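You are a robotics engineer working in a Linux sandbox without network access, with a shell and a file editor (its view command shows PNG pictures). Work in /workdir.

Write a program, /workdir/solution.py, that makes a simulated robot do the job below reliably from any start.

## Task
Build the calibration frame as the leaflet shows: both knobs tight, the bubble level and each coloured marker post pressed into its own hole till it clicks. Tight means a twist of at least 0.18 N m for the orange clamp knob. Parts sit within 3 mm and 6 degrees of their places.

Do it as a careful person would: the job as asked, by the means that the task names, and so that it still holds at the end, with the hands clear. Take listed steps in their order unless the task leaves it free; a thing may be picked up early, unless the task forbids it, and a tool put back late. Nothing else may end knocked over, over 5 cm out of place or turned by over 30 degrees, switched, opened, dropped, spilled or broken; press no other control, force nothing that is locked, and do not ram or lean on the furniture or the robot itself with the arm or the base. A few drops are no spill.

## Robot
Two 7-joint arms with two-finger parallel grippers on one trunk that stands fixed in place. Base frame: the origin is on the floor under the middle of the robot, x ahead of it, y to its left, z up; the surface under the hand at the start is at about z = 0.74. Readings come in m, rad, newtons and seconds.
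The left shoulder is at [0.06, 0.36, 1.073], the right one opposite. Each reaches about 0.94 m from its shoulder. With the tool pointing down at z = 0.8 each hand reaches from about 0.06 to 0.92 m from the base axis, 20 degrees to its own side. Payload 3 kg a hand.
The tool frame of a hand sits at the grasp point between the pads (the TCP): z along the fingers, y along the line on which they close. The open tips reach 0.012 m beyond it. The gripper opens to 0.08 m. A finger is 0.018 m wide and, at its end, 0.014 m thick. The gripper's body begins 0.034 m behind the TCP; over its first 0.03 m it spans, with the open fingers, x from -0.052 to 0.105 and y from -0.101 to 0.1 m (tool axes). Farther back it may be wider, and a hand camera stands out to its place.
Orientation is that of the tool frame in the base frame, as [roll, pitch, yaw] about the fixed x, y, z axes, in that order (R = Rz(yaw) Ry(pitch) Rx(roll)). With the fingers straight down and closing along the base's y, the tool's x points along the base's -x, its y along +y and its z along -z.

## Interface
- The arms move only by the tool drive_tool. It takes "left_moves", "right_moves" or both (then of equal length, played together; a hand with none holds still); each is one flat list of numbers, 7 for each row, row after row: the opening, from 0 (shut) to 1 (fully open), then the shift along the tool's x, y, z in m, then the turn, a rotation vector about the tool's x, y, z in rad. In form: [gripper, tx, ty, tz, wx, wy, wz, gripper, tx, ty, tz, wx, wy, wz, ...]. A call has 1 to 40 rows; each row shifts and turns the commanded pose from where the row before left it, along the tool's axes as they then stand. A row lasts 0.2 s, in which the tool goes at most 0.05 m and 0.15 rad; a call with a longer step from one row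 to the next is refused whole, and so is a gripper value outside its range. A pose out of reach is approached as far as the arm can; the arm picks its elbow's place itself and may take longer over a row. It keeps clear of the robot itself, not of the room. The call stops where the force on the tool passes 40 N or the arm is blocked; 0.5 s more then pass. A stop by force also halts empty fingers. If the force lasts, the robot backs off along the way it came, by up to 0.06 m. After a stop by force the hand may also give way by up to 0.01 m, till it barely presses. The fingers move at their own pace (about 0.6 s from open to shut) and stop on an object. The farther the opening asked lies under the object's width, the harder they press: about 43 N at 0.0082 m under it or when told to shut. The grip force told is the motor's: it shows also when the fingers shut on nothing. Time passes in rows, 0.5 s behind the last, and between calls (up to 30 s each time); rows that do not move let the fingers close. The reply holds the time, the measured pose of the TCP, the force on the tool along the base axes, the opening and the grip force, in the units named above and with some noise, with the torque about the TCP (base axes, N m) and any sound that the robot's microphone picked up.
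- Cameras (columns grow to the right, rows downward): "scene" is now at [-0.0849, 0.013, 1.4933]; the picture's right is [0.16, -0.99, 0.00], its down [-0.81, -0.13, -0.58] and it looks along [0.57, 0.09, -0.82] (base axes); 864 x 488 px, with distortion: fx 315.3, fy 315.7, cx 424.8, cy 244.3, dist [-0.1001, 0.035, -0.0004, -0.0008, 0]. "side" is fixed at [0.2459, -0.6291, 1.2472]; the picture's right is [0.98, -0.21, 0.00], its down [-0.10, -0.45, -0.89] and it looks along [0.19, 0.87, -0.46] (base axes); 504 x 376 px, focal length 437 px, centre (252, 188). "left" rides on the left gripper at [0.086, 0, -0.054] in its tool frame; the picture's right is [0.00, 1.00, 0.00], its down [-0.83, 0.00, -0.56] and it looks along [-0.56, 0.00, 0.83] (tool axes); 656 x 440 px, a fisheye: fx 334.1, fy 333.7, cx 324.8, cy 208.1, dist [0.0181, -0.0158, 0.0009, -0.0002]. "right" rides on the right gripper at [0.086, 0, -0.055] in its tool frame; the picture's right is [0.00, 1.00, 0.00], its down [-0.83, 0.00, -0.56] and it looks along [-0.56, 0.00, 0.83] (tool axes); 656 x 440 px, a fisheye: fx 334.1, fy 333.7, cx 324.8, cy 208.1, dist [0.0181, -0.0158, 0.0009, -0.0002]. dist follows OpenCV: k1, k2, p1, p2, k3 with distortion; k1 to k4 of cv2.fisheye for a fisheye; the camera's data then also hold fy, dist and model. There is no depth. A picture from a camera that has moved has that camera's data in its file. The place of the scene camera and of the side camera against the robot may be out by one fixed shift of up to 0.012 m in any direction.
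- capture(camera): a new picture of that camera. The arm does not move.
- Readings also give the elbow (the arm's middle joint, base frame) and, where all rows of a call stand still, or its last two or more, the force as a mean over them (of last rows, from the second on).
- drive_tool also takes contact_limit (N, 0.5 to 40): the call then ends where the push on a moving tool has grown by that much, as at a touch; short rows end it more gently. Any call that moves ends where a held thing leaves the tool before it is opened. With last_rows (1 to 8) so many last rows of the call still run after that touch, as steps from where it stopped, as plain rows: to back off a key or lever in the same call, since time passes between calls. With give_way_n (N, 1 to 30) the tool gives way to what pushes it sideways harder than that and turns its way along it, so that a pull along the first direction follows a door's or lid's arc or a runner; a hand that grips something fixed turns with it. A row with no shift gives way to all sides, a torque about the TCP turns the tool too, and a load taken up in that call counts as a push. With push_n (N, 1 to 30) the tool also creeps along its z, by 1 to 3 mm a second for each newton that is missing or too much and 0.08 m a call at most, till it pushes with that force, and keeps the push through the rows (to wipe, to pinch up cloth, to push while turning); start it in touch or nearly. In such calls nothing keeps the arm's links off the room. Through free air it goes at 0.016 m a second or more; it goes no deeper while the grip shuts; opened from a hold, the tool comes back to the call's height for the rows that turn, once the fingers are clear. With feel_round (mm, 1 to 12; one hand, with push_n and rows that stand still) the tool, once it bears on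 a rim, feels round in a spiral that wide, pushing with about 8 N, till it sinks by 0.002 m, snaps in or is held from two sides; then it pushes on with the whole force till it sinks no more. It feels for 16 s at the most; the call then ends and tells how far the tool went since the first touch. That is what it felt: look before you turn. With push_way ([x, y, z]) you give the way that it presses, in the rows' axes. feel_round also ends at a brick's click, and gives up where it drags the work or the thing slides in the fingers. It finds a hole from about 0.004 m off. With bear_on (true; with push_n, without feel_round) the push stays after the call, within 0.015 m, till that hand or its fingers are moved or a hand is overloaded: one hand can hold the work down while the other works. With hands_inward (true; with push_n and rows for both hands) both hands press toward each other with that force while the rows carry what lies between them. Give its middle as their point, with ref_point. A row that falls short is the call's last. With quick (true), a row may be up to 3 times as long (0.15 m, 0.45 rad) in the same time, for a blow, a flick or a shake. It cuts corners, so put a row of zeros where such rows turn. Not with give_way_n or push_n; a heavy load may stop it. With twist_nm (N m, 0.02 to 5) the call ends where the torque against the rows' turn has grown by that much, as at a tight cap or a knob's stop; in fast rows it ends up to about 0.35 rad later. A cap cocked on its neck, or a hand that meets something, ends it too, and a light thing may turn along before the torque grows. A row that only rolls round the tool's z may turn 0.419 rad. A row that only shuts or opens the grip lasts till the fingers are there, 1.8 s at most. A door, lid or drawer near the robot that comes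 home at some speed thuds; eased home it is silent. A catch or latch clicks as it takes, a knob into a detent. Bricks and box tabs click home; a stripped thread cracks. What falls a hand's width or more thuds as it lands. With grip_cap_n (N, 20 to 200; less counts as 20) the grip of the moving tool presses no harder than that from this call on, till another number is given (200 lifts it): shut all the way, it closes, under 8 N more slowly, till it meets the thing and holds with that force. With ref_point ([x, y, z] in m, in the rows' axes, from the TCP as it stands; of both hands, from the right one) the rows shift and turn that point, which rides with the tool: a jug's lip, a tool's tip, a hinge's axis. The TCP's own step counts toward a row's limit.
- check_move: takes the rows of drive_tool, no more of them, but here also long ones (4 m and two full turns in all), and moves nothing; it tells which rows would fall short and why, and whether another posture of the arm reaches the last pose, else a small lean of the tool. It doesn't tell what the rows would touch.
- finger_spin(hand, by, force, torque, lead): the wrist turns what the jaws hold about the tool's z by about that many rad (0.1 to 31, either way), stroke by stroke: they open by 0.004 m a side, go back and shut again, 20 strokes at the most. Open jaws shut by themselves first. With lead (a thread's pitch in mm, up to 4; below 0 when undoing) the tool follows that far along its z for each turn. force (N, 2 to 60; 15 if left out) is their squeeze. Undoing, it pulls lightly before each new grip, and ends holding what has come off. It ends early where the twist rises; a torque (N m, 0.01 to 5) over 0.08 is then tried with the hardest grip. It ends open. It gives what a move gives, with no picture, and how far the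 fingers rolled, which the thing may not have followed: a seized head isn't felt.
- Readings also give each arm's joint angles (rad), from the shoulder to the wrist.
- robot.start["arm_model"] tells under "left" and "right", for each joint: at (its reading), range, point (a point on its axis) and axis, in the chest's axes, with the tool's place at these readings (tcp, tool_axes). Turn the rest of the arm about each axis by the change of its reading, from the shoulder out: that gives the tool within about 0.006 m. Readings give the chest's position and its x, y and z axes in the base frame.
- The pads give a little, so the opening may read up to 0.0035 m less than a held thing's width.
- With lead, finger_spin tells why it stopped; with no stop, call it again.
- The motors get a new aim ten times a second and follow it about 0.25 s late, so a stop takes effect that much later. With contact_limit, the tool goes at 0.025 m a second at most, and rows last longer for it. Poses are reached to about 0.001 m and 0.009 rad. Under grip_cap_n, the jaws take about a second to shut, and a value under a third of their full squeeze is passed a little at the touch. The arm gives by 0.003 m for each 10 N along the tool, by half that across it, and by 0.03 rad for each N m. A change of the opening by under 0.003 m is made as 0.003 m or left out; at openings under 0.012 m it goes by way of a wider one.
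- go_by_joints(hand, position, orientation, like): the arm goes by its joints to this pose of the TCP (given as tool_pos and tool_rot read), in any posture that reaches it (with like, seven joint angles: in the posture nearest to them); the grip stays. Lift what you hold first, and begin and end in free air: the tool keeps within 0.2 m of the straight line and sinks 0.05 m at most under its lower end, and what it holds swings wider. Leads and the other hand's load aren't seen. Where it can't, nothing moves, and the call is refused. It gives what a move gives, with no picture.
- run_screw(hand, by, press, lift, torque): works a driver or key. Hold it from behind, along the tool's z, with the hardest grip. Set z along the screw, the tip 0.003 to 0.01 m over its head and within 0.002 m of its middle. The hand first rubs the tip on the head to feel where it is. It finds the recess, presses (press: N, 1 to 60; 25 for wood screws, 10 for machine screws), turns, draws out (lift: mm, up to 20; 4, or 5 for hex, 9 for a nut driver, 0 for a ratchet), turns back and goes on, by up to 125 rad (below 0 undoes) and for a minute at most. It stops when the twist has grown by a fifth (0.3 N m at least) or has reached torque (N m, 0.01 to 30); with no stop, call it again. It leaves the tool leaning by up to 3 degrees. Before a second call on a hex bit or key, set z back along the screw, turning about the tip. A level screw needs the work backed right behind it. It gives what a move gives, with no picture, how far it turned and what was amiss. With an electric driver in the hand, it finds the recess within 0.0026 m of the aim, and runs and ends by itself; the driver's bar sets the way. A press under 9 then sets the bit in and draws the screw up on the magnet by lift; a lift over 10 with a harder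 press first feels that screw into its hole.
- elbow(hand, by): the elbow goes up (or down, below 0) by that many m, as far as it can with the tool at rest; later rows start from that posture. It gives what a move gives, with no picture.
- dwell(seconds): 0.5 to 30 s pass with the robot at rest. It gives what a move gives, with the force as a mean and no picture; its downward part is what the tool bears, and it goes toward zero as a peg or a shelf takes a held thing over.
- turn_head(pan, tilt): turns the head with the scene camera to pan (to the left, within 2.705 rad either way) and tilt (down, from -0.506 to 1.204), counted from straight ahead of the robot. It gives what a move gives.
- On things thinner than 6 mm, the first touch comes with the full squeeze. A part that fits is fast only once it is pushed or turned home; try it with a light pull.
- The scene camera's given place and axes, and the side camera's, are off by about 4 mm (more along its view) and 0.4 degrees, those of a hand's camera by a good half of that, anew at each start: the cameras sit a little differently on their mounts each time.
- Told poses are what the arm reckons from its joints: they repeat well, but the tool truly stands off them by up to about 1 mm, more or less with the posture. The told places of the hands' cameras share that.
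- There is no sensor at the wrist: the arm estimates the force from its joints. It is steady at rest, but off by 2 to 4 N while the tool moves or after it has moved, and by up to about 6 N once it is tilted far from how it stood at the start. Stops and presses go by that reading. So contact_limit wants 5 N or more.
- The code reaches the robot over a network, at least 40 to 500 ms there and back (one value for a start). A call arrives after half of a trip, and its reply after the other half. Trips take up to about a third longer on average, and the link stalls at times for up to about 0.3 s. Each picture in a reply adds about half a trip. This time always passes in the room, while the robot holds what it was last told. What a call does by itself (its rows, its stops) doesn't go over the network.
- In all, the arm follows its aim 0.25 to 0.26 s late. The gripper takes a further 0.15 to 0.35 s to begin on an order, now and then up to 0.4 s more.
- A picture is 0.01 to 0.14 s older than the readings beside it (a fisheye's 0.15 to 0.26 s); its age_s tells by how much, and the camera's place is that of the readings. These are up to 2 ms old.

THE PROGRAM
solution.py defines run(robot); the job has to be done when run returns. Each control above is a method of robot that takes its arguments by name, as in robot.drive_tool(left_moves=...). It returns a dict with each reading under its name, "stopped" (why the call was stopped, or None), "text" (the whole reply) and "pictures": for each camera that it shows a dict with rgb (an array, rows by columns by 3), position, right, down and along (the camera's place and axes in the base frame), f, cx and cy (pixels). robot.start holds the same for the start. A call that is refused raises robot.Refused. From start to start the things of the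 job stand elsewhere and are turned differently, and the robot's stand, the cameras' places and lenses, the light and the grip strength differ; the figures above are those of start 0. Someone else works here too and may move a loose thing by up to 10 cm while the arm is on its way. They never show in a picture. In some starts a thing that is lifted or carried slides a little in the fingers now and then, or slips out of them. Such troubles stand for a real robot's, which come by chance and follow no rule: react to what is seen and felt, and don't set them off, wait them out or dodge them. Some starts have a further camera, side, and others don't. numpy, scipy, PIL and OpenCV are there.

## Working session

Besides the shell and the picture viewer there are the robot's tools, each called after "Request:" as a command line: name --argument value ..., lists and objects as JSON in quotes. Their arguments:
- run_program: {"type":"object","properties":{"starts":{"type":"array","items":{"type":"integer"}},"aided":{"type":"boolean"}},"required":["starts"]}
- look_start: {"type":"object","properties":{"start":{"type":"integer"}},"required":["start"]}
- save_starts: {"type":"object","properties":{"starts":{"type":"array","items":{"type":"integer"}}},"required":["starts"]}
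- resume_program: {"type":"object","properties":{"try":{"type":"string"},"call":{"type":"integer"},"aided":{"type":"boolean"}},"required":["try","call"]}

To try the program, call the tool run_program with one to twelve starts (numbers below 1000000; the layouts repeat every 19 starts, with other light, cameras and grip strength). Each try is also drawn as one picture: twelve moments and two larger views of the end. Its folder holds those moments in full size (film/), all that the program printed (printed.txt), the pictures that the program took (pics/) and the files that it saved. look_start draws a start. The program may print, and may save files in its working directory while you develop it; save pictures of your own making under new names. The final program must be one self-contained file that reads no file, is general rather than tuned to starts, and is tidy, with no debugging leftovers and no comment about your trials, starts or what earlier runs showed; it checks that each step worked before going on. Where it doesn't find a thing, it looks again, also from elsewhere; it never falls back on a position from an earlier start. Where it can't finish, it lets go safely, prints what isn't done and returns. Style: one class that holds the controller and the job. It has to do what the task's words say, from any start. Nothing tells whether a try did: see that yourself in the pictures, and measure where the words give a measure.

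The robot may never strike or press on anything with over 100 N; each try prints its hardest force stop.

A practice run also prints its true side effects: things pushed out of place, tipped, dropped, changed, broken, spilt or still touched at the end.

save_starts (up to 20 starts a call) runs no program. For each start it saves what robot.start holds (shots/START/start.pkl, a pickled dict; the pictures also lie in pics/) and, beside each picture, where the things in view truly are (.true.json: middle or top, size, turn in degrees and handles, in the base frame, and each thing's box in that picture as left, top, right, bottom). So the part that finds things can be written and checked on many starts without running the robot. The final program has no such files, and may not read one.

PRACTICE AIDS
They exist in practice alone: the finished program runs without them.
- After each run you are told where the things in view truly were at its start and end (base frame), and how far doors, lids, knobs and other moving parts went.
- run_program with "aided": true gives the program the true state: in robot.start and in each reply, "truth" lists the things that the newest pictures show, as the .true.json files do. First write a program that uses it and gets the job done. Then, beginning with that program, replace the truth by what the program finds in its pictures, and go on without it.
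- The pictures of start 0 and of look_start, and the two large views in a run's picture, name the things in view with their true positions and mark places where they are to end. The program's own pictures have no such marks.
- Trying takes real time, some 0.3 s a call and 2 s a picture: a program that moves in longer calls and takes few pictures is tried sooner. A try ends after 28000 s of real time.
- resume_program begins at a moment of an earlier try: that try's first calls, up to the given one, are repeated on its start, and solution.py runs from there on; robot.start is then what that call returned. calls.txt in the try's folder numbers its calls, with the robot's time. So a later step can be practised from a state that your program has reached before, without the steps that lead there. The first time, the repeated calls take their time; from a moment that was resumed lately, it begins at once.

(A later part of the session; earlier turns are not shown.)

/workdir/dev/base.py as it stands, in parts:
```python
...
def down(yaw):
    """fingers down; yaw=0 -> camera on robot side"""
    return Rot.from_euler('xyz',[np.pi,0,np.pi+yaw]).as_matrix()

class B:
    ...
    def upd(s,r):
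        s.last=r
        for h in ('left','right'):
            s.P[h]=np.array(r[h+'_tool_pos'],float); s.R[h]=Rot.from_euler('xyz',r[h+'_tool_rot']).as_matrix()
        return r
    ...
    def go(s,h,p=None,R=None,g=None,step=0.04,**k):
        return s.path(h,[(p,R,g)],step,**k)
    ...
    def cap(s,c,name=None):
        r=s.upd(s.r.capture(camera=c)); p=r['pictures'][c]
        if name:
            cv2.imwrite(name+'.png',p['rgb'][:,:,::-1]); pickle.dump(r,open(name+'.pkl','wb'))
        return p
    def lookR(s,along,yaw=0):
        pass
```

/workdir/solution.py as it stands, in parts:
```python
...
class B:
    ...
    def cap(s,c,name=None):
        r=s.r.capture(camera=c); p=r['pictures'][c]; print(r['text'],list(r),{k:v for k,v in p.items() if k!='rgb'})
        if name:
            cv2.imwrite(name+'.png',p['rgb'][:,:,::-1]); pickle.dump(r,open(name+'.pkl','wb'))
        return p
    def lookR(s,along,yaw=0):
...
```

View /workdir/pics/leafA.png

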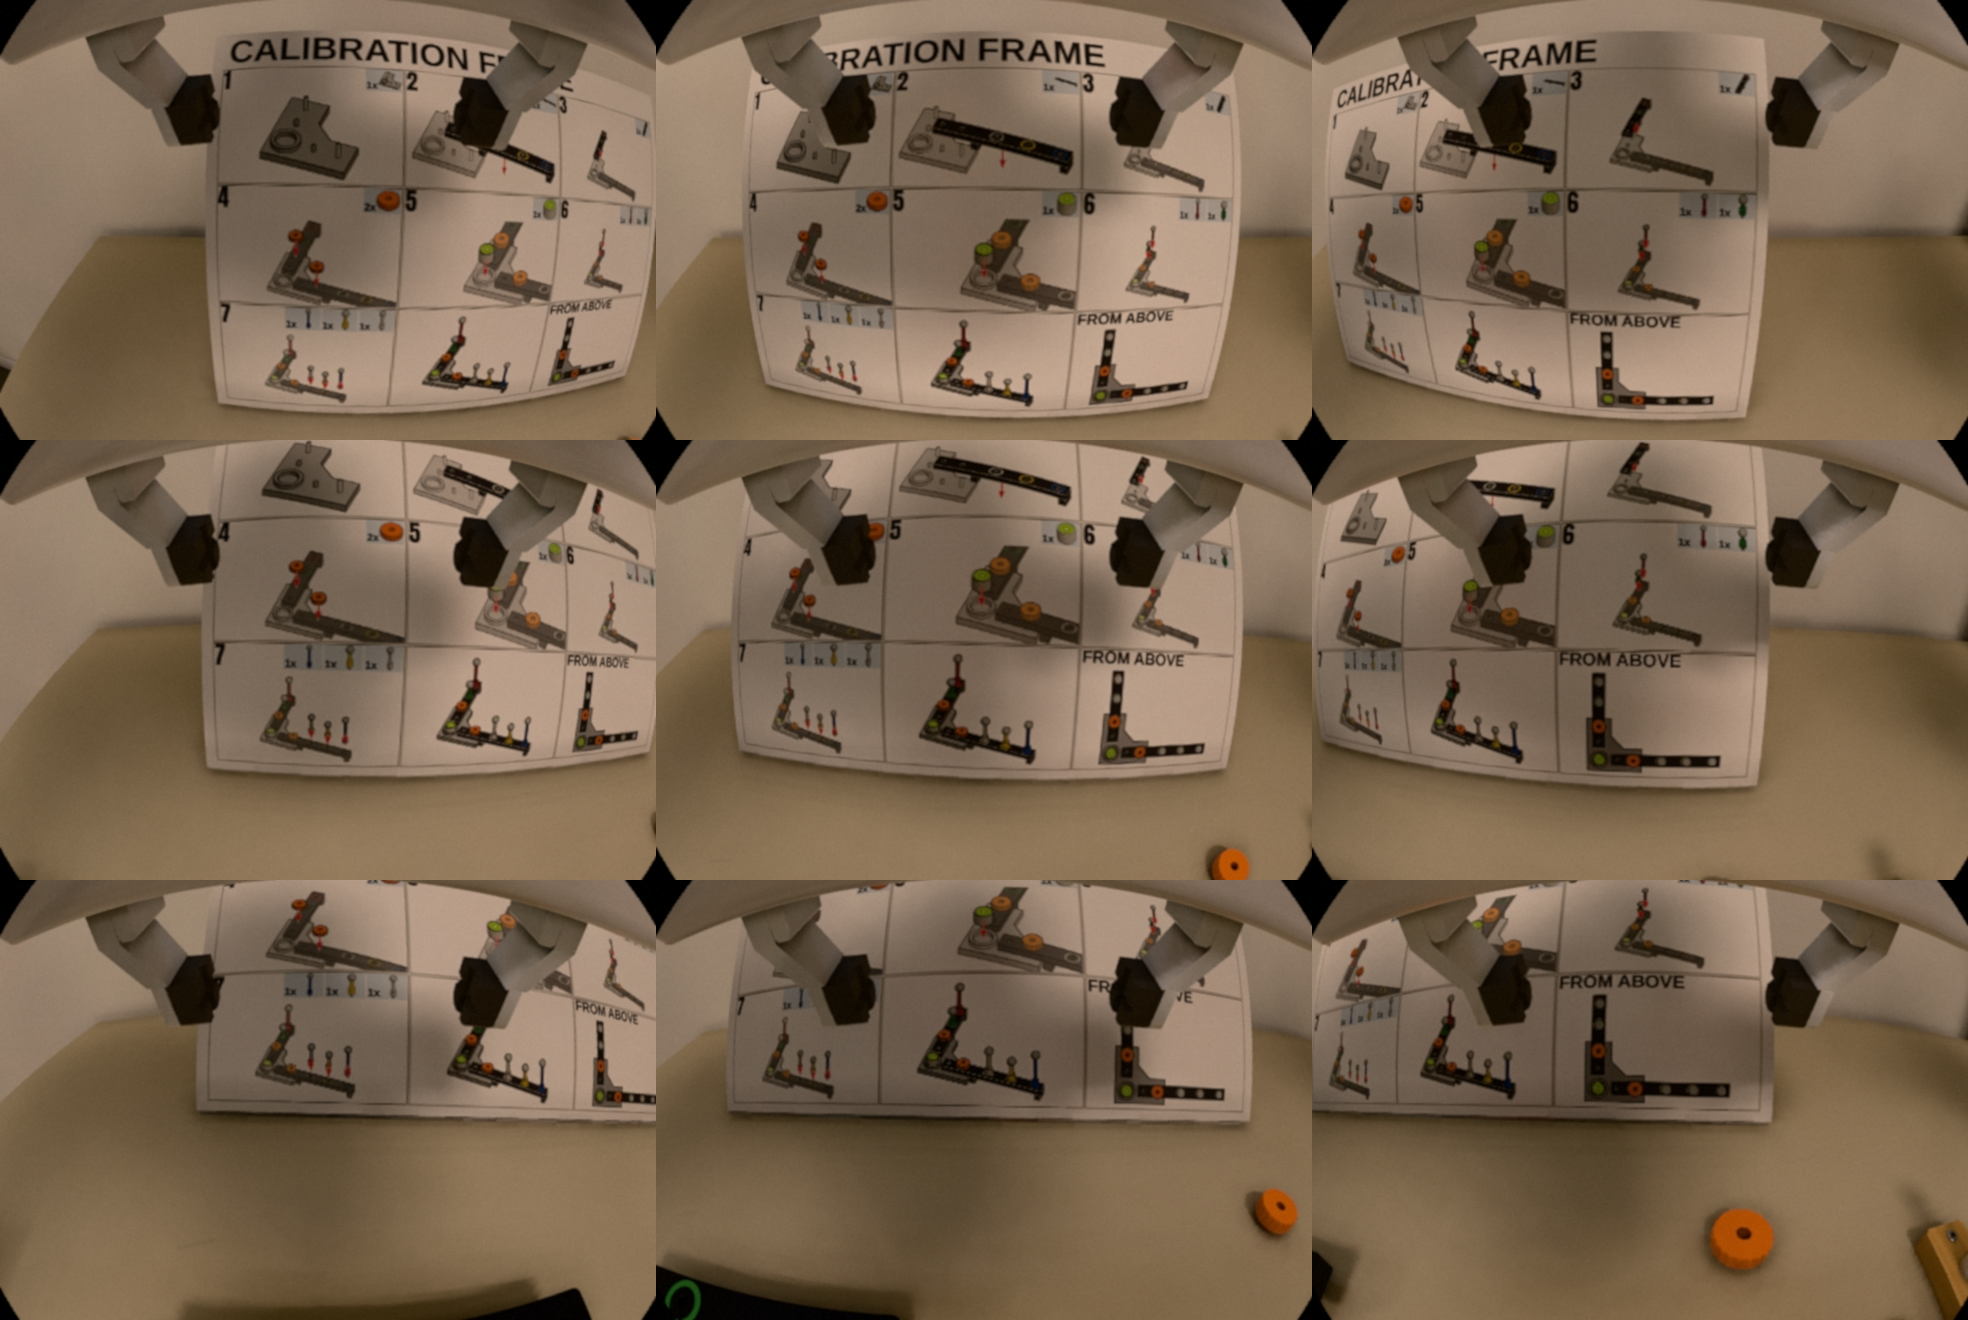

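View /workdir/pics/leaf0.png

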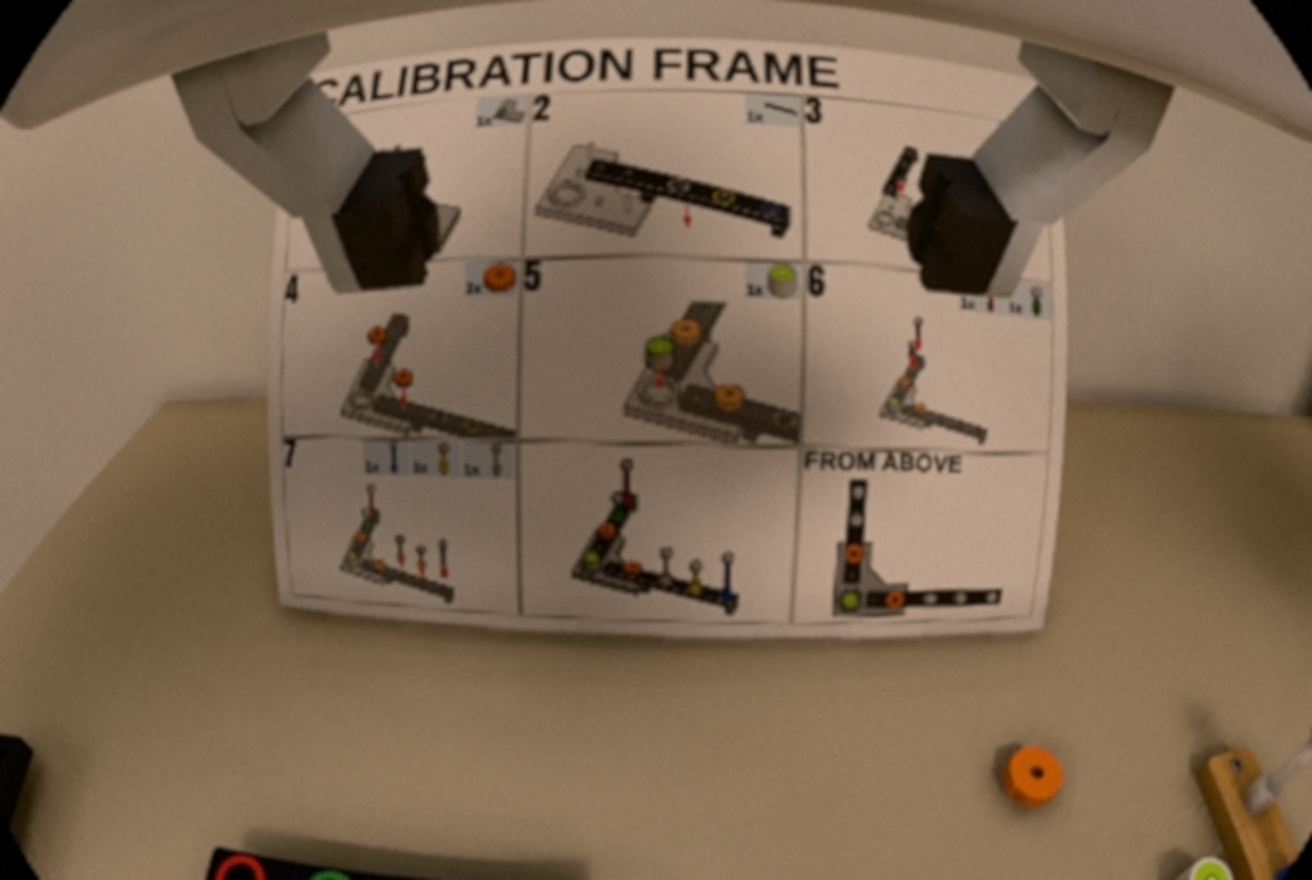

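```bash
cd /workdir/runs/003_start0; python3 -c "
import cv2,numpy as np
L=[cv2.rotate(cv2.imread(f'part{i}.png'),cv2.ROTATE_180) for i in range(7)]
L=[(255*(l/255.)**0.7).astype('uint8') for l in L]
L+= [L[0]*0]*2
cv2.imwrite('/workdir/pics/partsA.png',np.vstack([np.hstack(L[0:3]),np.hstack(L[3:6]),np.hstack(L[6:9])]))
cv2.imwrite('/workdir/pics/part1.png',cv2.resize(L[1],None,fx=2.5,fy=2.5,interpolation=cv2.INTER_CUBIC))
"
```

```text
(no output)
```

View /workdir/pics/partsA.png

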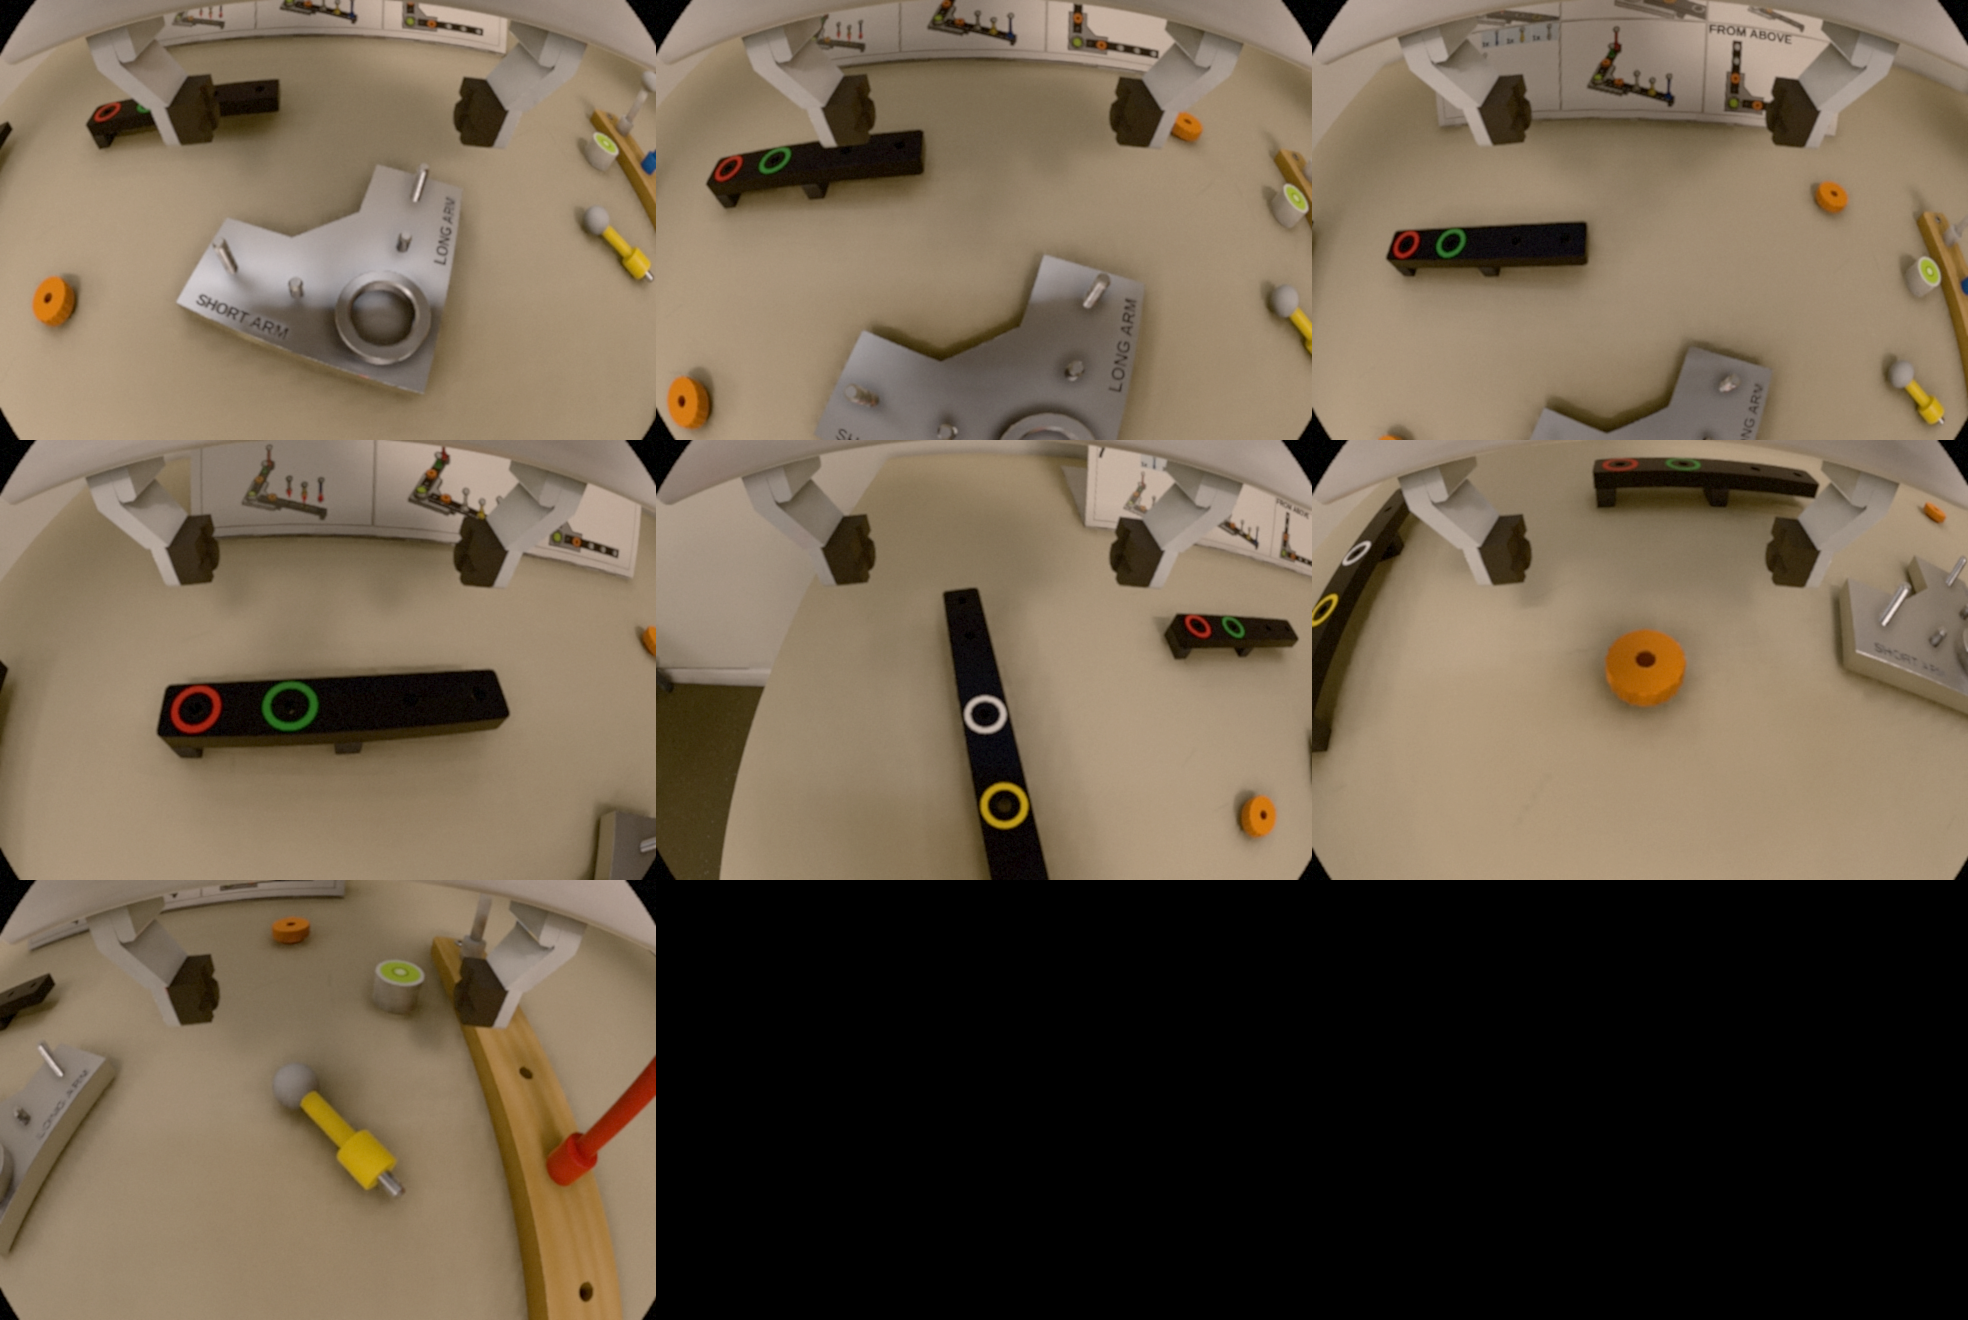

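```bash
cd /workdir; python3 - <<'EOF'
s=open('dev/base.py').read()
s=s.replace("""r=s.upd(s.r.capture(camera=c)); p=r['pictures'][c]
        if name:
            cv2.imwrite(name+'.png',p['rgb'][:,:,::-1]); pickle.dump(r,open(name+'.pkl','wb'))""","""r=s.r.capture(camera=c); p=r['pictures'][c]
        if name:
            r['last']={k:v for k,v in s.last.items() if k!='pictures'}
            pickle.dump(r,open(name+'.pkl','wb'))""")
s=s.replace("""    def lookR(s,along,yaw=0):
        pass
""","""    def view(s,h,target,dist,yaw,tilt,name):
        # camera axis through target; tilt: tool leaned back toward looking straight down
        R=down(yaw)@Rot.from_euler('y',tilt).as_matrix()
        al=R@np.array([-0.56,0,0.83]); al/=np.linalg.norm(al)
        p=np.array(target)-al*dist-R@np.array([0.086,0,-0.054])
        s.go(h,p,R); s.upd(s.r.dwell(seconds=0.5))
        print(name,np.round(p,3),np.round(s.P[h]-p,4),np.round(Rot.from_matrix(R.T@s.R[h]).as_rotvec(),4))
        return s.cap(h,name)
""")
open('dev/base.py','w').write(s)
EOF
cat dev/base.py > solution.py; cat >> solution.py <<'EOF'
def run(robot):
    b=B(robot)
    r=b.go('right',[0.35,-0.45,1.1],down(0))
    h='left'
    b.go(h,[0.5,0.1,0.95],down(0))
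    for i in range(3):
        r=b.upd(robot.drive_tool(left_moves=[1,0,0,0,0,0,0])); print('zero',r['time'],r['left_tool_pos'],r['left_tool_rot'],r['left_ft_force'])
    for i in range(8):
        r=b.upd(robot.drive_tool(left_moves=[1,0,0.0003,0,0,0,0])); print('y+.3',r['time'],r['left_tool_pos'],r['left_tool_rot'],r['left_ft_force'])
    for i in range(8):
        r=b.upd(robot.drive_tool(left_moves=[1,0,-0.0003,0,0,0,0])); print('y-.3',r['time'],r['left_tool_pos'],r['left_tool_rot'],r['left_ft_force'])
    for i in range(4):
        r=b.upd(robot.drive_tool(left_moves=[1,0.03,0,0,0,0,0])); print('x+30',r['time'],r['left_tool_pos'],r['left_tool_rot'],r['left_ft_force'])
        r=b.upd(robot.dwell(seconds=1)); print('dwell',r['time'],r['left_tool_pos'],r['left_tool_rot'],r['left_ft_force'])
        r=b.upd(robot.drive_tool(left_moves=[1,-0.03,0,0,0,0,0])); print('x-30',r['time'],r['left_tool_pos'],r['left_tool_rot'],r['left_ft_force'])
    print(robot.check_move(left_moves=[1,-0.5,0,0,0,0,0]))
    k=0
    for nm,t,d in [('cor',[0.465,0.085,0.755],0.15),('sho',[0.581,0.203,0.76],0.16),('lon',[0.497,0.421,0.76],0.19)]:
        for yaw,tilt in [(0,0),(0,0.55),(1.2,0.55),(1.2,0),(2.4,0),(0,0),(-1.2,0),(-1.2,0.5),(0,-0.15)]:
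            b.view(h,t,d+(0.02 if tilt<0.1 else 0),yaw,tilt,f'{nm}_{k:02d}'); k+=1
        b.go(h,b.P[h]+[0,0,0.05],down(0))
    for nm,t,d in [('kno',[0.433,0.245,0.748],0.13),('yel',[0.47,-0.094,0.748],0.135),('gre',[0.333,-0.087,0.748],0.135)]:
        for yaw,tilt in [(0,0),(0,0.55),(-1.2,0),(-1.2,0.3)]:
            b.view(h,t,d,yaw,tilt,f'{nm}_{k:02d}'); k+=1
        b.go(h,b.P[h]+[0,0,0.08]); b.go(h,None,down(0))
EOF
```

```text
(no output)
```

Request:
run_program --starts '[0]' --aided true

```text
start 0: the program ran to its end; ended at 180 s after 160 calls; force stops 0; side effects: none; picture: runs/004_start0/film.png
truly, at the start (base frame, m): steel corner piece middle [0.472, 0.091, 0.758], turned -19.0 degrees; long frame arm middle [0.497, 0.421, 0.753], turned -169.0 degrees; short frame arm middle [0.581, 0.203, 0.753], turned 93.0 degrees; orange clamp knob middle [0.638, -0.062, 0.746], turned -18.0 degrees; orange clamp knob middle [0.433, 0.245, 0.746], turned 123.0 degrees; bubble level middle [0.559, -0.128, 0.75], turned 56.0 degrees; yellow marker post middle [0.47, -0.094, 0.748], turned -140.0 degrees; red marker post middle [0.447, -0.18, 0.791], turned 180.0 degrees; green marker post middle [0.333, -0.087, 0.748], turned 146.0 degrees; blue marker post middle [0.543, -0.18, 0.797], turned 180.0 degrees; white marker post middle [0.591, -0.18, 0.785], turned 180.0 degrees; calibration frame leaflet middle [0.829, 0.103, 0.873], turned -92.0 degrees
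truly, at the end (base frame, m): steel corner piece middle [0.472, 0.091, 0.758], turned -19.0 degrees; long frame arm middle [0.497, 0.421, 0.753], turned -169.0 degrees; short frame arm middle [0.581, 0.203, 0.753], turned 93.0 degrees; orange clamp knob middle [0.638, -0.062, 0.746], turned -18.0 degrees; orange clamp knob middle [0.433, 0.245, 0.746], turned 123.0 degrees; bubble level middle [0.559, -0.128, 0.75], turned 56.0 degrees; yellow marker post middle [0.47, -0.094, 0.748], turned -140.0 degrees; red marker post middle [0.447, -0.18, 0.791], turned 180.0 degrees; green marker post middle [0.333, -0.087, 0.748], turned 146.0 degrees; blue marker post middle [0.554, -0.18, 0.798], turned 180.0 degrees; white marker post middle [0.591, -0.18, 0.785], turned 180.0 degrees; white spacer middle [0.395, -0.475, 0.753], turned -90.0 degrees; white spacer middle [0.395, -0.53, 0.753], turned -90.0 degrees; battery pack middle [0.485, -0.5, 0.751], turned -90.0 degrees; gear motor middle [0.485, -0.623, 0.752], turned 90.0 degrees; motor board middle [0.575, -0.5, 0.749], turned -90.0 degrees
4 -0.0003 -0.0002] [-0.0019 -0.002   0.0005]
cor_08 [0.443 0.085 0.84 ] [-0.      0.0004  0.    ] [-0.0021  0.     -0.0036]
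sho_09 [0.566 0.203 0.855] [-0.0003  0.0001 -0.001 ] [ 0.0006  0.003  -0.0036]
sho_10 [0.619 0.203 0.829] [-0.0001 -0.0001 -0.0001] [-0.0003  0.004   0.0031]
sho_11 [0.595 0.239 0.829] [-0.0005  0.0001  0.0001] [-0.0043 -0.      0.0012]
sho_12 [0.576 0.189 0.855] [ 0.0009 -0.0002  0.0005] [ 0.0066 -0.002  -0.0046]
sho_13 [0.592 0.193 0.855] [-0.0003  0.0002 -0.0006] [-0.0006 -0.      0.0014]
sho_14 [0.566 0.203 0.855] [-0.0003  0.0001 -0.0006] [ 0.0016  0.002  -0.0016]
sho_15 [0.576 0.217 0.855] [-0.0001 -0.0001 -0.0001] [ 0.0036  0.003  -0.0004]
sho_16 [0.594 0.171 0.831] [-0.0002  0.0009  0.0005] [-0.0034 -0.001  -0.0004]
sho_17 [0.552 0.203 0.852] [ 0.0003 -0.0004 -0.0001] [-0.0024  0.002  -0.0055]
lon_18 [0.466 0.421 0.88 ] [ 0.0007  0.0005 -0.0009] [0.0016 0.002  0.0016]
lon_19 [0.534 0.421 0.859] [ 0.0002 -0.0004  0.0004] [ 0.0008 -0.001   0.0014]
lon_20 [0.51  0.455 0.859] [ 0.0002  0.0007 -0.0001] [ 0.0018 -0.002  -0.0022]
lon_21 [0.486 0.392 0.88 ] [ 0.0002 -0.0001  0.    ] [ 0.0036  0.004  -0.0036]
lon_22 [0.52 0.4  0.88] [-0.0014 -0.0003 -0.0002] [-0.0004 -0.002   0.0054]
lon_23 [0.466 0.421 0.88 ] [ 0.0007 -0.0002  0.0001] [-0.0036 -0.004  -0.0016]
lon_24 [0.486 0.45  0.88 ] [-0.0001  0.0003  0.0003] [ 0.0036 -0.002  -0.0024]
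lon_25 [0.509 0.391 0.861] [-0.0003 -0.0004 -0.0001] [-0.0019  0.001   0.0005]
lon_26 [0.448 0.421 0.874] [ 0.0004  0.     -0.0001] [-0.0017  0.002  -0.0006]
kno_27 [0.446 0.245 0.802] [-0.0013 -0.0004  0.0011] [0.0046 0.007  0.0036]
kno_28 [0.472 0.245 0.787] [0.0004 0.0001 0.0002] [-0.0018 -0.004   0.0003]
kno_29 [0.438 0.233 0.802] [-0.0005  0.0001 -0.0005] [ 0.0036 -0.     -0.0014]
kno_30 [0.443 0.218 0.795] [ 0.0003 -0.0006  0.0002] [-0.0052 -0.002  -0.0014]
yel_31 [ 0.48  -0.094  0.806] [-0.0013 -0.0007  0.0002] [-0.0006 -0.002   0.0036]
yel_32 [ 0.509 -0.094  0.792] [-0.0003  0.     -0.0003] [-0.0008 -0.004   0.0039]
yel_33 [ 0.474 -0.104  0.806] [0.001  0.0002 0.0009] [ 0.0046  0.004  -0.0024]
yel_34 [ 0.48  -0.119  0.8  ] [-0.0004 -0.     -0.    ] [ 0.0017 -0.002   0.0063]
gre_35 [ 0.343 -0.087  0.806] [ 0.0007  0.0018 -0.0002] [-0.0036 -0.      0.0066]
gre_36 [ 0.372 -0.087  0.792] [-0.0009 -0.0007  0.    ] [ 0.0008 -0.004   0.0014]
gre_37 [ 0.337 -0.097  0.806] [0.0002 0.0006 0.0004] [-0.0004 -0.      0.0006]
gre_38 [ 0.343 -0.112  0.8  ] [-0.0001 -0.0003 -0.0003] [ 0.0008 -0.003   0.0025]
```

```bash
cd /workdir/runs/004_start0; head -45 printed.txt; cat > /workdir/dev/cam.py <<'EOF'
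import numpy as np, cv2, pickle
def load(f):
    r=pickle.load(open(f,'rb')); p=list(r['pictures'].values())[0]; p['last']=r.get('last'); p['truth']=r.get('truth'); return p
def proj(p,X):
    X=np.asarray(X,float); d=X-p['position']
    x,y,z=d@p['right'],d@p['down'],d@p['along']
    k=p.get('dist')
    if p.get('model')=='fisheye':
        r=np.hypot(x,y)+1e-12; t=np.arctan2(r,z); t2=t*t
        td=t*(1+t2*(k[0]+t2*(k[1]+t2*(k[2]+t2*k[3]))))
        u,v=td*x/r,td*y/r
    else:
        u,v=x/z,y/z
        if k is not None:
            r2=u*u+v*v; f=1+r2*(k[0]+r2*(k[1]+r2*k[4]))
            u,v=u*f+2*k[2]*u*v+k[3]*(r2+2*u*u), v*f+k[2]*(r2+2*v*v)+2*k[3]*u*v
    return np.stack([p['f']*u+p['cx'],p.get('fy',p['f'])*v+p['cy']],-1)
def ray(p,uv):
    uv=np.asarray(uv,float); u=(uv[...,0]-p['cx'])/p['f']; v=(uv[...,1]-p['cy'])/p.get('fy',p['f']); k=p.get('dist')
    td=np.hypot(u,v)+1e-12; t=td.copy()
    for _ in range(8):
        t2=t*t; t=td/(1+t2*(k[0]+t2*(k[1]+t2*(k[2]+t2*k[3]))))
    s=np.sin(t)/td
    return (s*u)[...,None]*p['right']+(s*v)[...,None]*p['down']+np.cos(t)[...,None]*p['along']
def ortho(p,c,yaw,z,w,h,res=0.0002):
    xs=np.arange(-w/2,w/2,res); ys=np.arange(h/2,-h/2,-res)
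    X,Y=np.meshgrid(xs,ys); co,si=np.cos(yaw),np.sin(yaw)
    P=np.stack([c[0]+co*X-si*Y,c[1]+si*X+co*Y,0*X+z],-1)
    uv=proj(p,P).astype('float32')
    return cv2.remap(p['rgb'],uv[...,0],uv[...,1],cv2.INTER_CUBIC)
def gam(im,g=0.6): return (255*(im/255.)**g).astype('uint8')
def sheet(ims,n,f):
    ims=list(ims)
    while len(ims)%n: ims.append(ims[0]*0)
    cv2.imwrite('/workdir/pics/'+f+'.png',np.vstack([np.hstack(ims[i:i+n]) for i in range(0,len(ims),n)])[:,:,::-1])
EOF
cd /workdir/dev; python3 -c "
from cam import *
import glob
for nm in ['cor','sho','lon']:
    sheet([gam(load(f)['rgb'][::-1,::-1]) for f in sorted(glob.glob(f'../runs/004_start0/{nm}*.pkl'))],3,nm)
sheet([gam(load(f)['rgb'][::-1,::-1]) for n in ['kno','yel','gre'] for f in sorted(glob.glob(f'../runs/004_start0/{n}*.pkl'))],3,'small')
"
```

```text
zero 6.2 [0.5005, 0.1003, 0.9502] [3.141, 0.0, 3.141] [0.3, -0.1, -0.1]
zero 7.0 [0.5005, 0.1003, 0.9501] [3.141, 0.0, 3.141] [0.3, 0.0, -0.1]
zero 7.8 [0.5006, 0.1003, 0.9501] [3.141, 0.0, 3.141] [0.4, 0.1, -0.1]
y+.3 8.6 [0.5006, 0.1003, 0.9501] [3.141, 0.0, 3.141] [0.3, 0.0, -0.2]
y+.3 9.4 [0.5005, 0.1003, 0.9501] [3.141, 0.0, 3.141] [0.3, 0.0, -0.1]
y+.3 10.1 [0.5004, 0.1015, 0.9504] [3.141, 0.0, 3.141] [-0.2, 0.0, -0.3]
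y+.3 10.9 [0.5004, 0.1014, 0.9503] [3.141, 0.0, 3.141] [-0.3, -0.1, -0.2]
y+.3 11.7 [0.5004, 0.1014, 0.9503] [3.141, 0.0, 3.141] [-0.3, 0.0, -0.2]
y+.3 12.5 [0.5001, 0.1023, 0.9502] [3.141, 0.0, 3.141] [0.4, 0.4, 0.0]
y+.3 13.3 [0.5001, 0.1022, 0.9503] [3.141, 0.0, 3.141] [0.4, 0.4, 0.1]
y+.3 14.1 [0.5, 0.1022, 0.9502] [3.141, 0.0, 3.141] [0.3, 0.5, 0.0]
y-.3 14.8 [0.5001, 0.1022, 0.9502] [3.141, 0.0, 3.141] [0.3, 0.5, 0.1]
y-.3 15.6 [0.5001, 0.1022, 0.9502] [3.141, 0.0, 3.141] [0.3, 0.5, 0.0]
y-.3 16.4 [0.5001, 0.1022, 0.9502] [3.141, 0.0, 3.141] [0.3, 0.5, 0.0]
y-.3 17.2 [0.5005, 0.1012, 0.9505] [3.141, 0.0, 3.141] [-0.2, -0.5, -0.7]
y-.3 18.0 [0.5005, 0.1013, 0.9504] [3.141, 0.0, 3.141] [-0.3, -0.5, -0.7]
y-.3 18.7 [0.5005, 0.1013, 0.9505] [3.141, 0.0, 3.141] [-0.3, -0.5, -0.7]
y-.3 19.5 [0.4995, 0.1005, 0.9504] [3.141, 0.0, 3.14] [0.9, -0.2, -0.4]
y-.3 20.3 [0.4998, 0.1008, 0.9504] [3.141, 0.0, 3.141] [0.6, -0.2, -0.4]
x+30 21.1 [0.4703, 0.1005, 0.9506] [3.141, 0.002, 3.141] [0.2, 0.6, -0.7]
dwell 22.7 [0.4702, 0.1003, 0.9507] [3.141, 0.0, 3.141] [0.7, 0.5, 0.0]
x-30 23.4 [0.5, 0.1, 0.9507] [3.141, -0.002, 3.14] [0.1, 0.0, 0.3]
x+30 24.2 [0.4705, 0.1007, 0.9499] [3.141, 0.002, 3.141] [-0.2, 1.1, -1.0]
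dwell 25.8 [0.4702, 0.1006, 0.9501] [3.141, 0.0, 3.141] [-0.6, 1.2, -0.6]
x-30 26.6 [0.4995, 0.1001, 0.9504] [3.141, -0.002, 3.141] [-1.4, -1.0, 0.1]
x+30 27.4 [0.4704, 0.1004, 0.9508] [3.141, 0.002, 3.141] [0.1, -0.2, -1.6]
dwell 28.9 [0.4704, 0.1002, 0.9508] [3.141, 0.0, 3.141] [0.8, -0.5, -1.4]
x-30 29.7 [0.4997, 0.0997, 0.9507] [3.141, -0.002, 3.141] [-0.8, -0.7, 0.9]
x+30 30.5 [0.4702, 0.101, 0.9503] [3.141, 0.002, 3.141] [-0.1, -0.8, -1.0]
dwell 32.1 [0.47, 0.1006, 0.9504] [3.141, 0.0, 3.141] [-0.3, 0.0, -0.7]
x-30 32.9 [0.5005, 0.1, 0.9505] [3.141, -0.002, 3.14] [-1.2, 0.3, -0.3]
{'stopped': None, 'text': 'left hand would fall short: row 1 (row 1: the arm is stretched; short by 0.181 m and 0.0 rad; no clear posture reaches the last pose from here)', 'left hand would fall short': 'row 1 (row 1: the arm is stretched; short by 0.181 m and 0.0 rad; no clear posture reaches the last pose from here)', 'truth': [{'name': 'steel corner piece', 'centre': [0.472, 0.091, 0.758], 'size': [0.111, 0.111, 0.037], 'yaw': -19.0, 'tilt': 0, 'foot_top_z': [0.74, 0.777]}, {'name': 'long frame arm', 'centre': [0.497, 0.421, 0.753], 'size': [0.221, 0.026, 0.026], 'yaw': -169.0, 'tilt': 0, 'foot_top_z': [0.74, 0.766]}, {'name': 'short frame arm', 'centre': [0.581, 0.203, 0.753], 'size': [0.151, 0.026, 0.026], 'yaw': 93.0, 'tilt': 0, 'foot_top_z': [0.74, 0.766]}, {'name': 'orange clamp knob', 'centre': [0.638, -0.062, 0.746], 'size': [0.028, 0.028, 0.013], 'yaw': -18.0, 'tilt': 0, 'foot_top_z': [0.74, 0.753]}, {'name': 'orange clamp knob', 'centre': [0.433, 0.245, 0.746], 'size': [0.028, 0.028, 0.013], 'yaw': 123.0, 'tilt': 0, 'foot_top_z': [0.74, 0.753]}, {'name': 'bubble level', 'centre': [0.559, -0.128, 0.75], 'size': [0.026, 0.026, 0.02], 'yaw': 56.0, 'tilt': 0, 'foot_top_z': [0.74,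 0.76]}, {'name': 'yellow marker post', 'centre': [0.47, -0.094, 0.748], 'size': [0.019, 0.019, 0.07], 'yaw': -140.0, 'tilt': 88, 'foot_top_z': [0.738, 0.759]}, {'name': 'red marker post', 'centre': [0.447, -0.18, 0.791], 'size': [0.019, 0.019, 0.093], 'yaw': 180.0, 'tilt': 0, 'foot_top_z': [0.744, 0.837]}, {'name': 'green marker post', 'centre': [0.333, -0.087, 0.748], 'size': [0.019, 0.019, 0.058], 'yaw': 146.0, 'tilt': 87, 'foot_top_z': [0.737, 0.76]}, {'name': 'blue marker post', 'centre': [0.543, -0.18, 0.797], 'size': [0.019, 0.019, 0.106], 'yaw': 180.0, 'tilt': 0, 'foot_top_z': [0.744, 0.849]}, {'name': 'white marker post', 'centre': [0.591, -0.18, 0.785], 'size': [0.019, 0.019, 0.081], 'yaw': 180.0, 'tilt': 0, 'foot_top_z': [0.744, 0.825]}, {'name': 'calibration frame leaflet', 'centre': [0.829, 0.103, 0.873], 'size': [0.42, 0.193, 0.265], 'yaw': -92.0, 'tilt': 0, 'foot_top_z': [0.74, 1.005]}, {'name': 'white spacer', 'centre': [0.395, -0.475, 0.753], 'size': [0.013, 0.013, 0.026], 'yaw': -90.0, 'tilt': 0, 'foot_top_z': [0.74, 0.766]}, {'name': 'white spacer', 'centre': [0.395, -0.53, 0.753], 'size': [0.013, 0.013, 0.026], 'yaw': -90.0, 'tilt': 0, 'foot_top_z': [0.74, 0.766]}, {'name': 'battery pack', 'centre': [0.485, -0.5, 0.751], 'size': [0.064, 0.034, 0.022], 'yaw': -90.0, 'tilt': 0, 'foot_top_z': [0.74, 0.762]}, {'name': 'gear motor', 'centre': [0.485, -0.623, 0.752], 'size': [0.024, 0.024, 0.062], 'yaw': 90.0, 'tilt': 90, 'foot_top_z': [0.74, 0.764]}], 'pictures': {}}
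cor_00 [0.456 0.085 0.842] [-0.      0.0005  0.0002] [-0.0006 -0.      0.0006]
cor_01 [0.504 0.085 0.814] [-0.0006 -0.0003  0.    ] [ 0.0047 -0.006   0.0031]
cor_02 [0.479 0.121 0.814] [0.     0.0001 0.0002] [-0.0018 -0.002   0.0003]
cor_03 [0.462 0.077 0.842] [ 0.0009 -0.0003  0.0001] [-0.0056  0.002  -0.0066]
cor_04 [0.472 0.079 0.842] [-0.0005  0.0007  0.0008] [-0.0017  0.0039  0.0684]
cor_05 [0.456 0.085 0.842] [-0.0004  0.0001  0.0006] [-0.0004  0.002   0.0016]
cor_06 [0.462 0.093 0.842] [-0.0003 -0.0002 -0.0007] [0.0016 0.     0.0006]
cor_07 [0.478 0.052 0.816] [ 0.0004 -0.0003 -0.0002] [-0.0019 -0.002   0.0005]
cor_08 [0.443 0.085 0.84 ] [-0.      0.0004  0.    ] [-0.0021  0.     -0.0036]
sho_09 [0.566 0.203 0.855] [-0.0003  0.0001 -0.001 ] [ 0.0006  0.003  -0.0036]
sho_10 [0.619 0.203 0.829] [-0.0001 -0.0001 -0.0001] [-0.0003  0.004   0.0031]
sho_11 [0.595 0.239 0.829] [-0.0005  0.0001  0.0001] [-0.0043 -0.      0.0012]
sho_12 [0.576 0.189 0.855] [ 0.0009 -0.0002  0.0005] [ 0.0066 -0.002  -0.0046]
```

View /workdir/pics/cor.png

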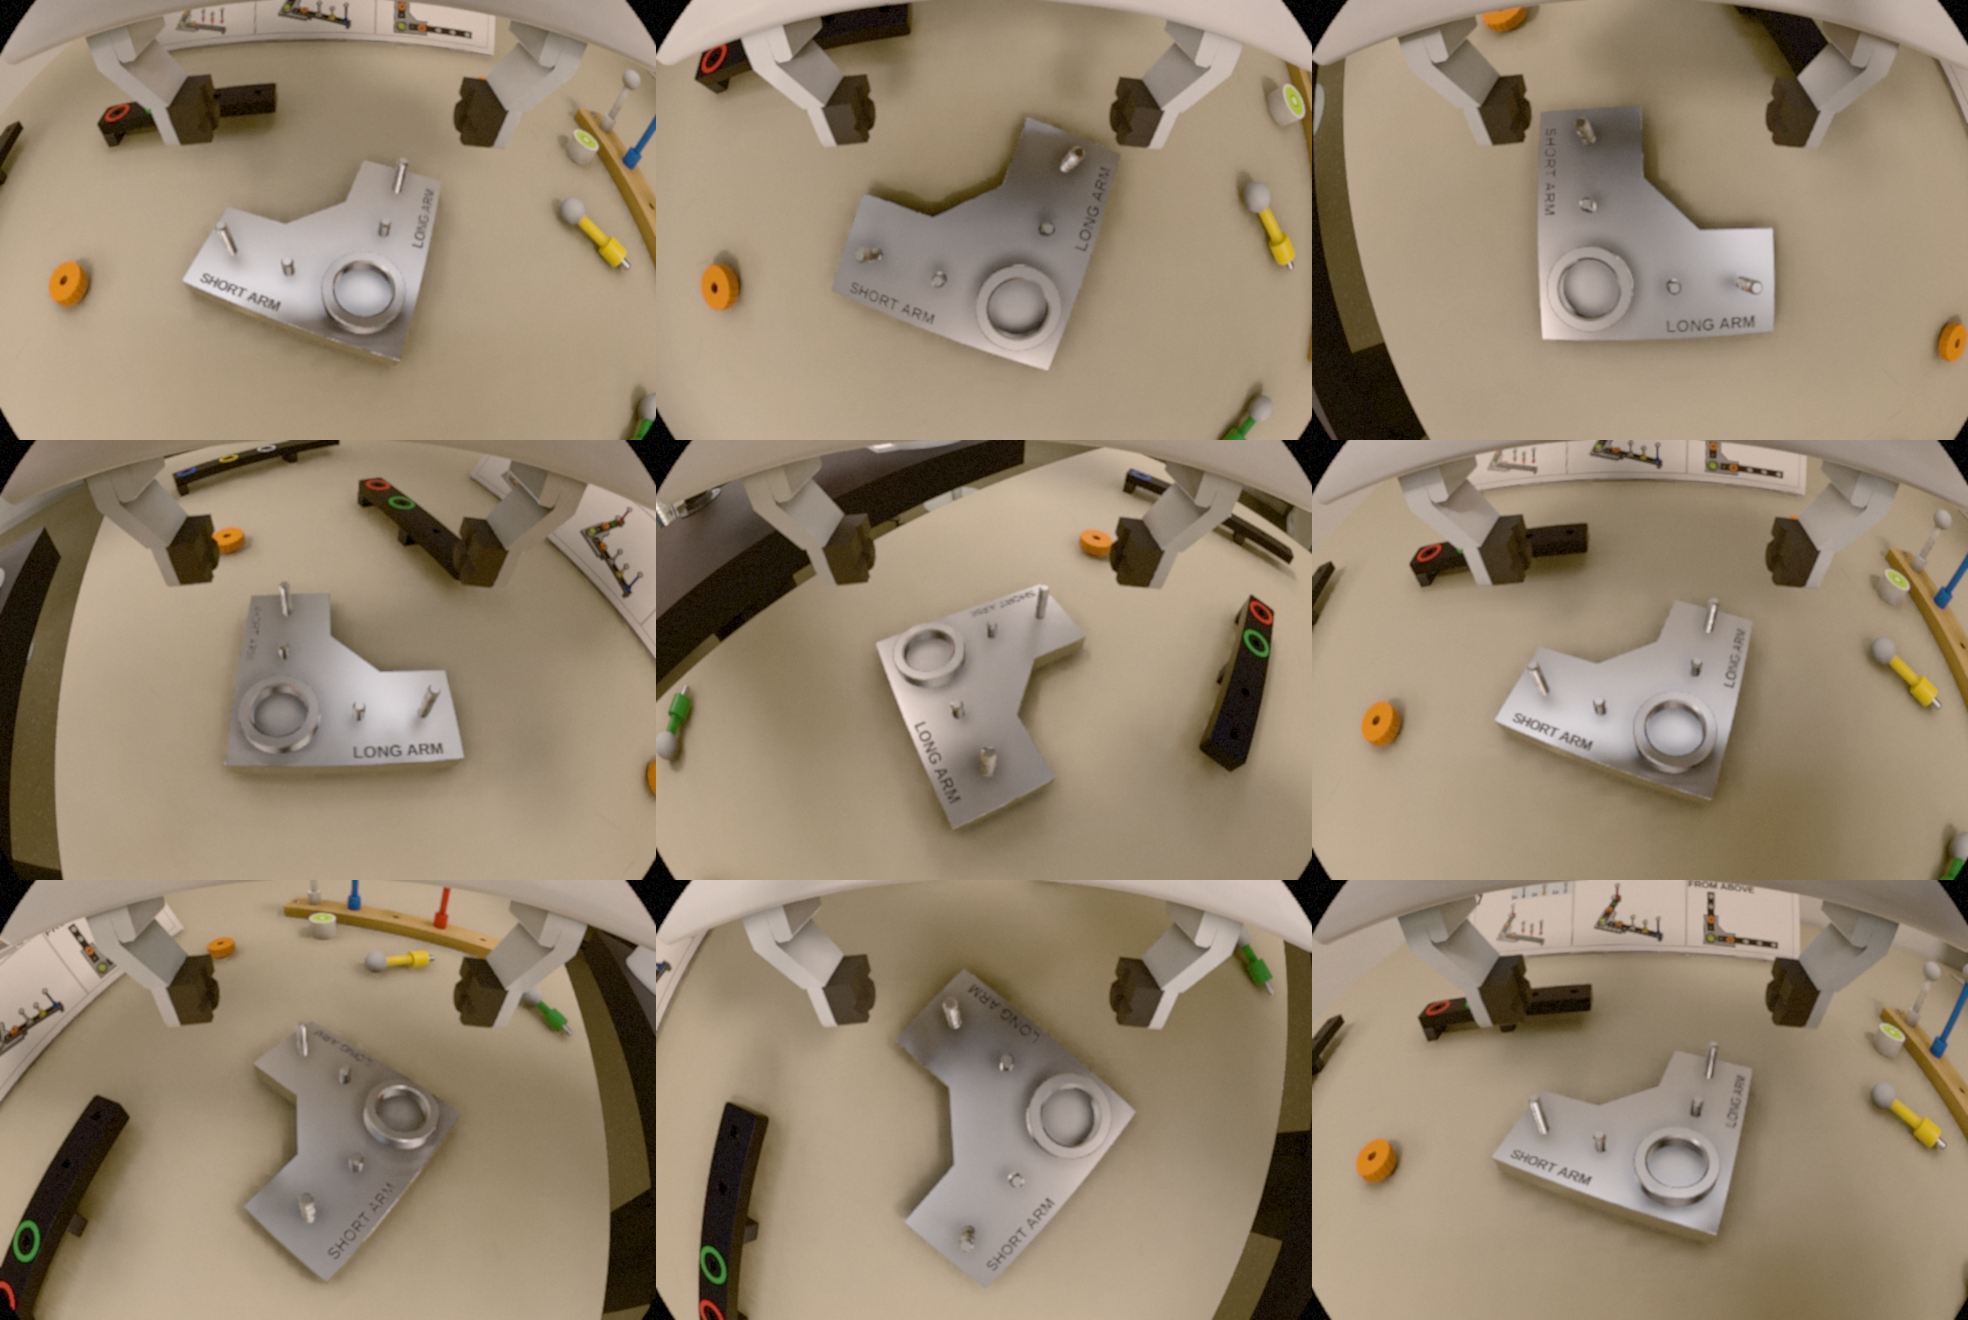

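```bash
cd /workdir/dev; python3 -c "
from cam import *
import glob
fs=sorted(glob.glob('../runs/004_start0/cor*.pkl'))
def grid(im,step=50):
    im=im.copy()
    for k in range(0,im.shape[1],step): im[::4,k]=(255,0,0)
    for k in range(0,im.shape[0],step): im[k,::4]=(255,0,0)
    return im
sheet([grid(gam(ortho(load(fs[i]),[0.472,0.091],np.radians(-19),0.752,0.14,0.14))) for i in [1,2,3,7]],2,'o1')
"
```

```text
(no output)
```

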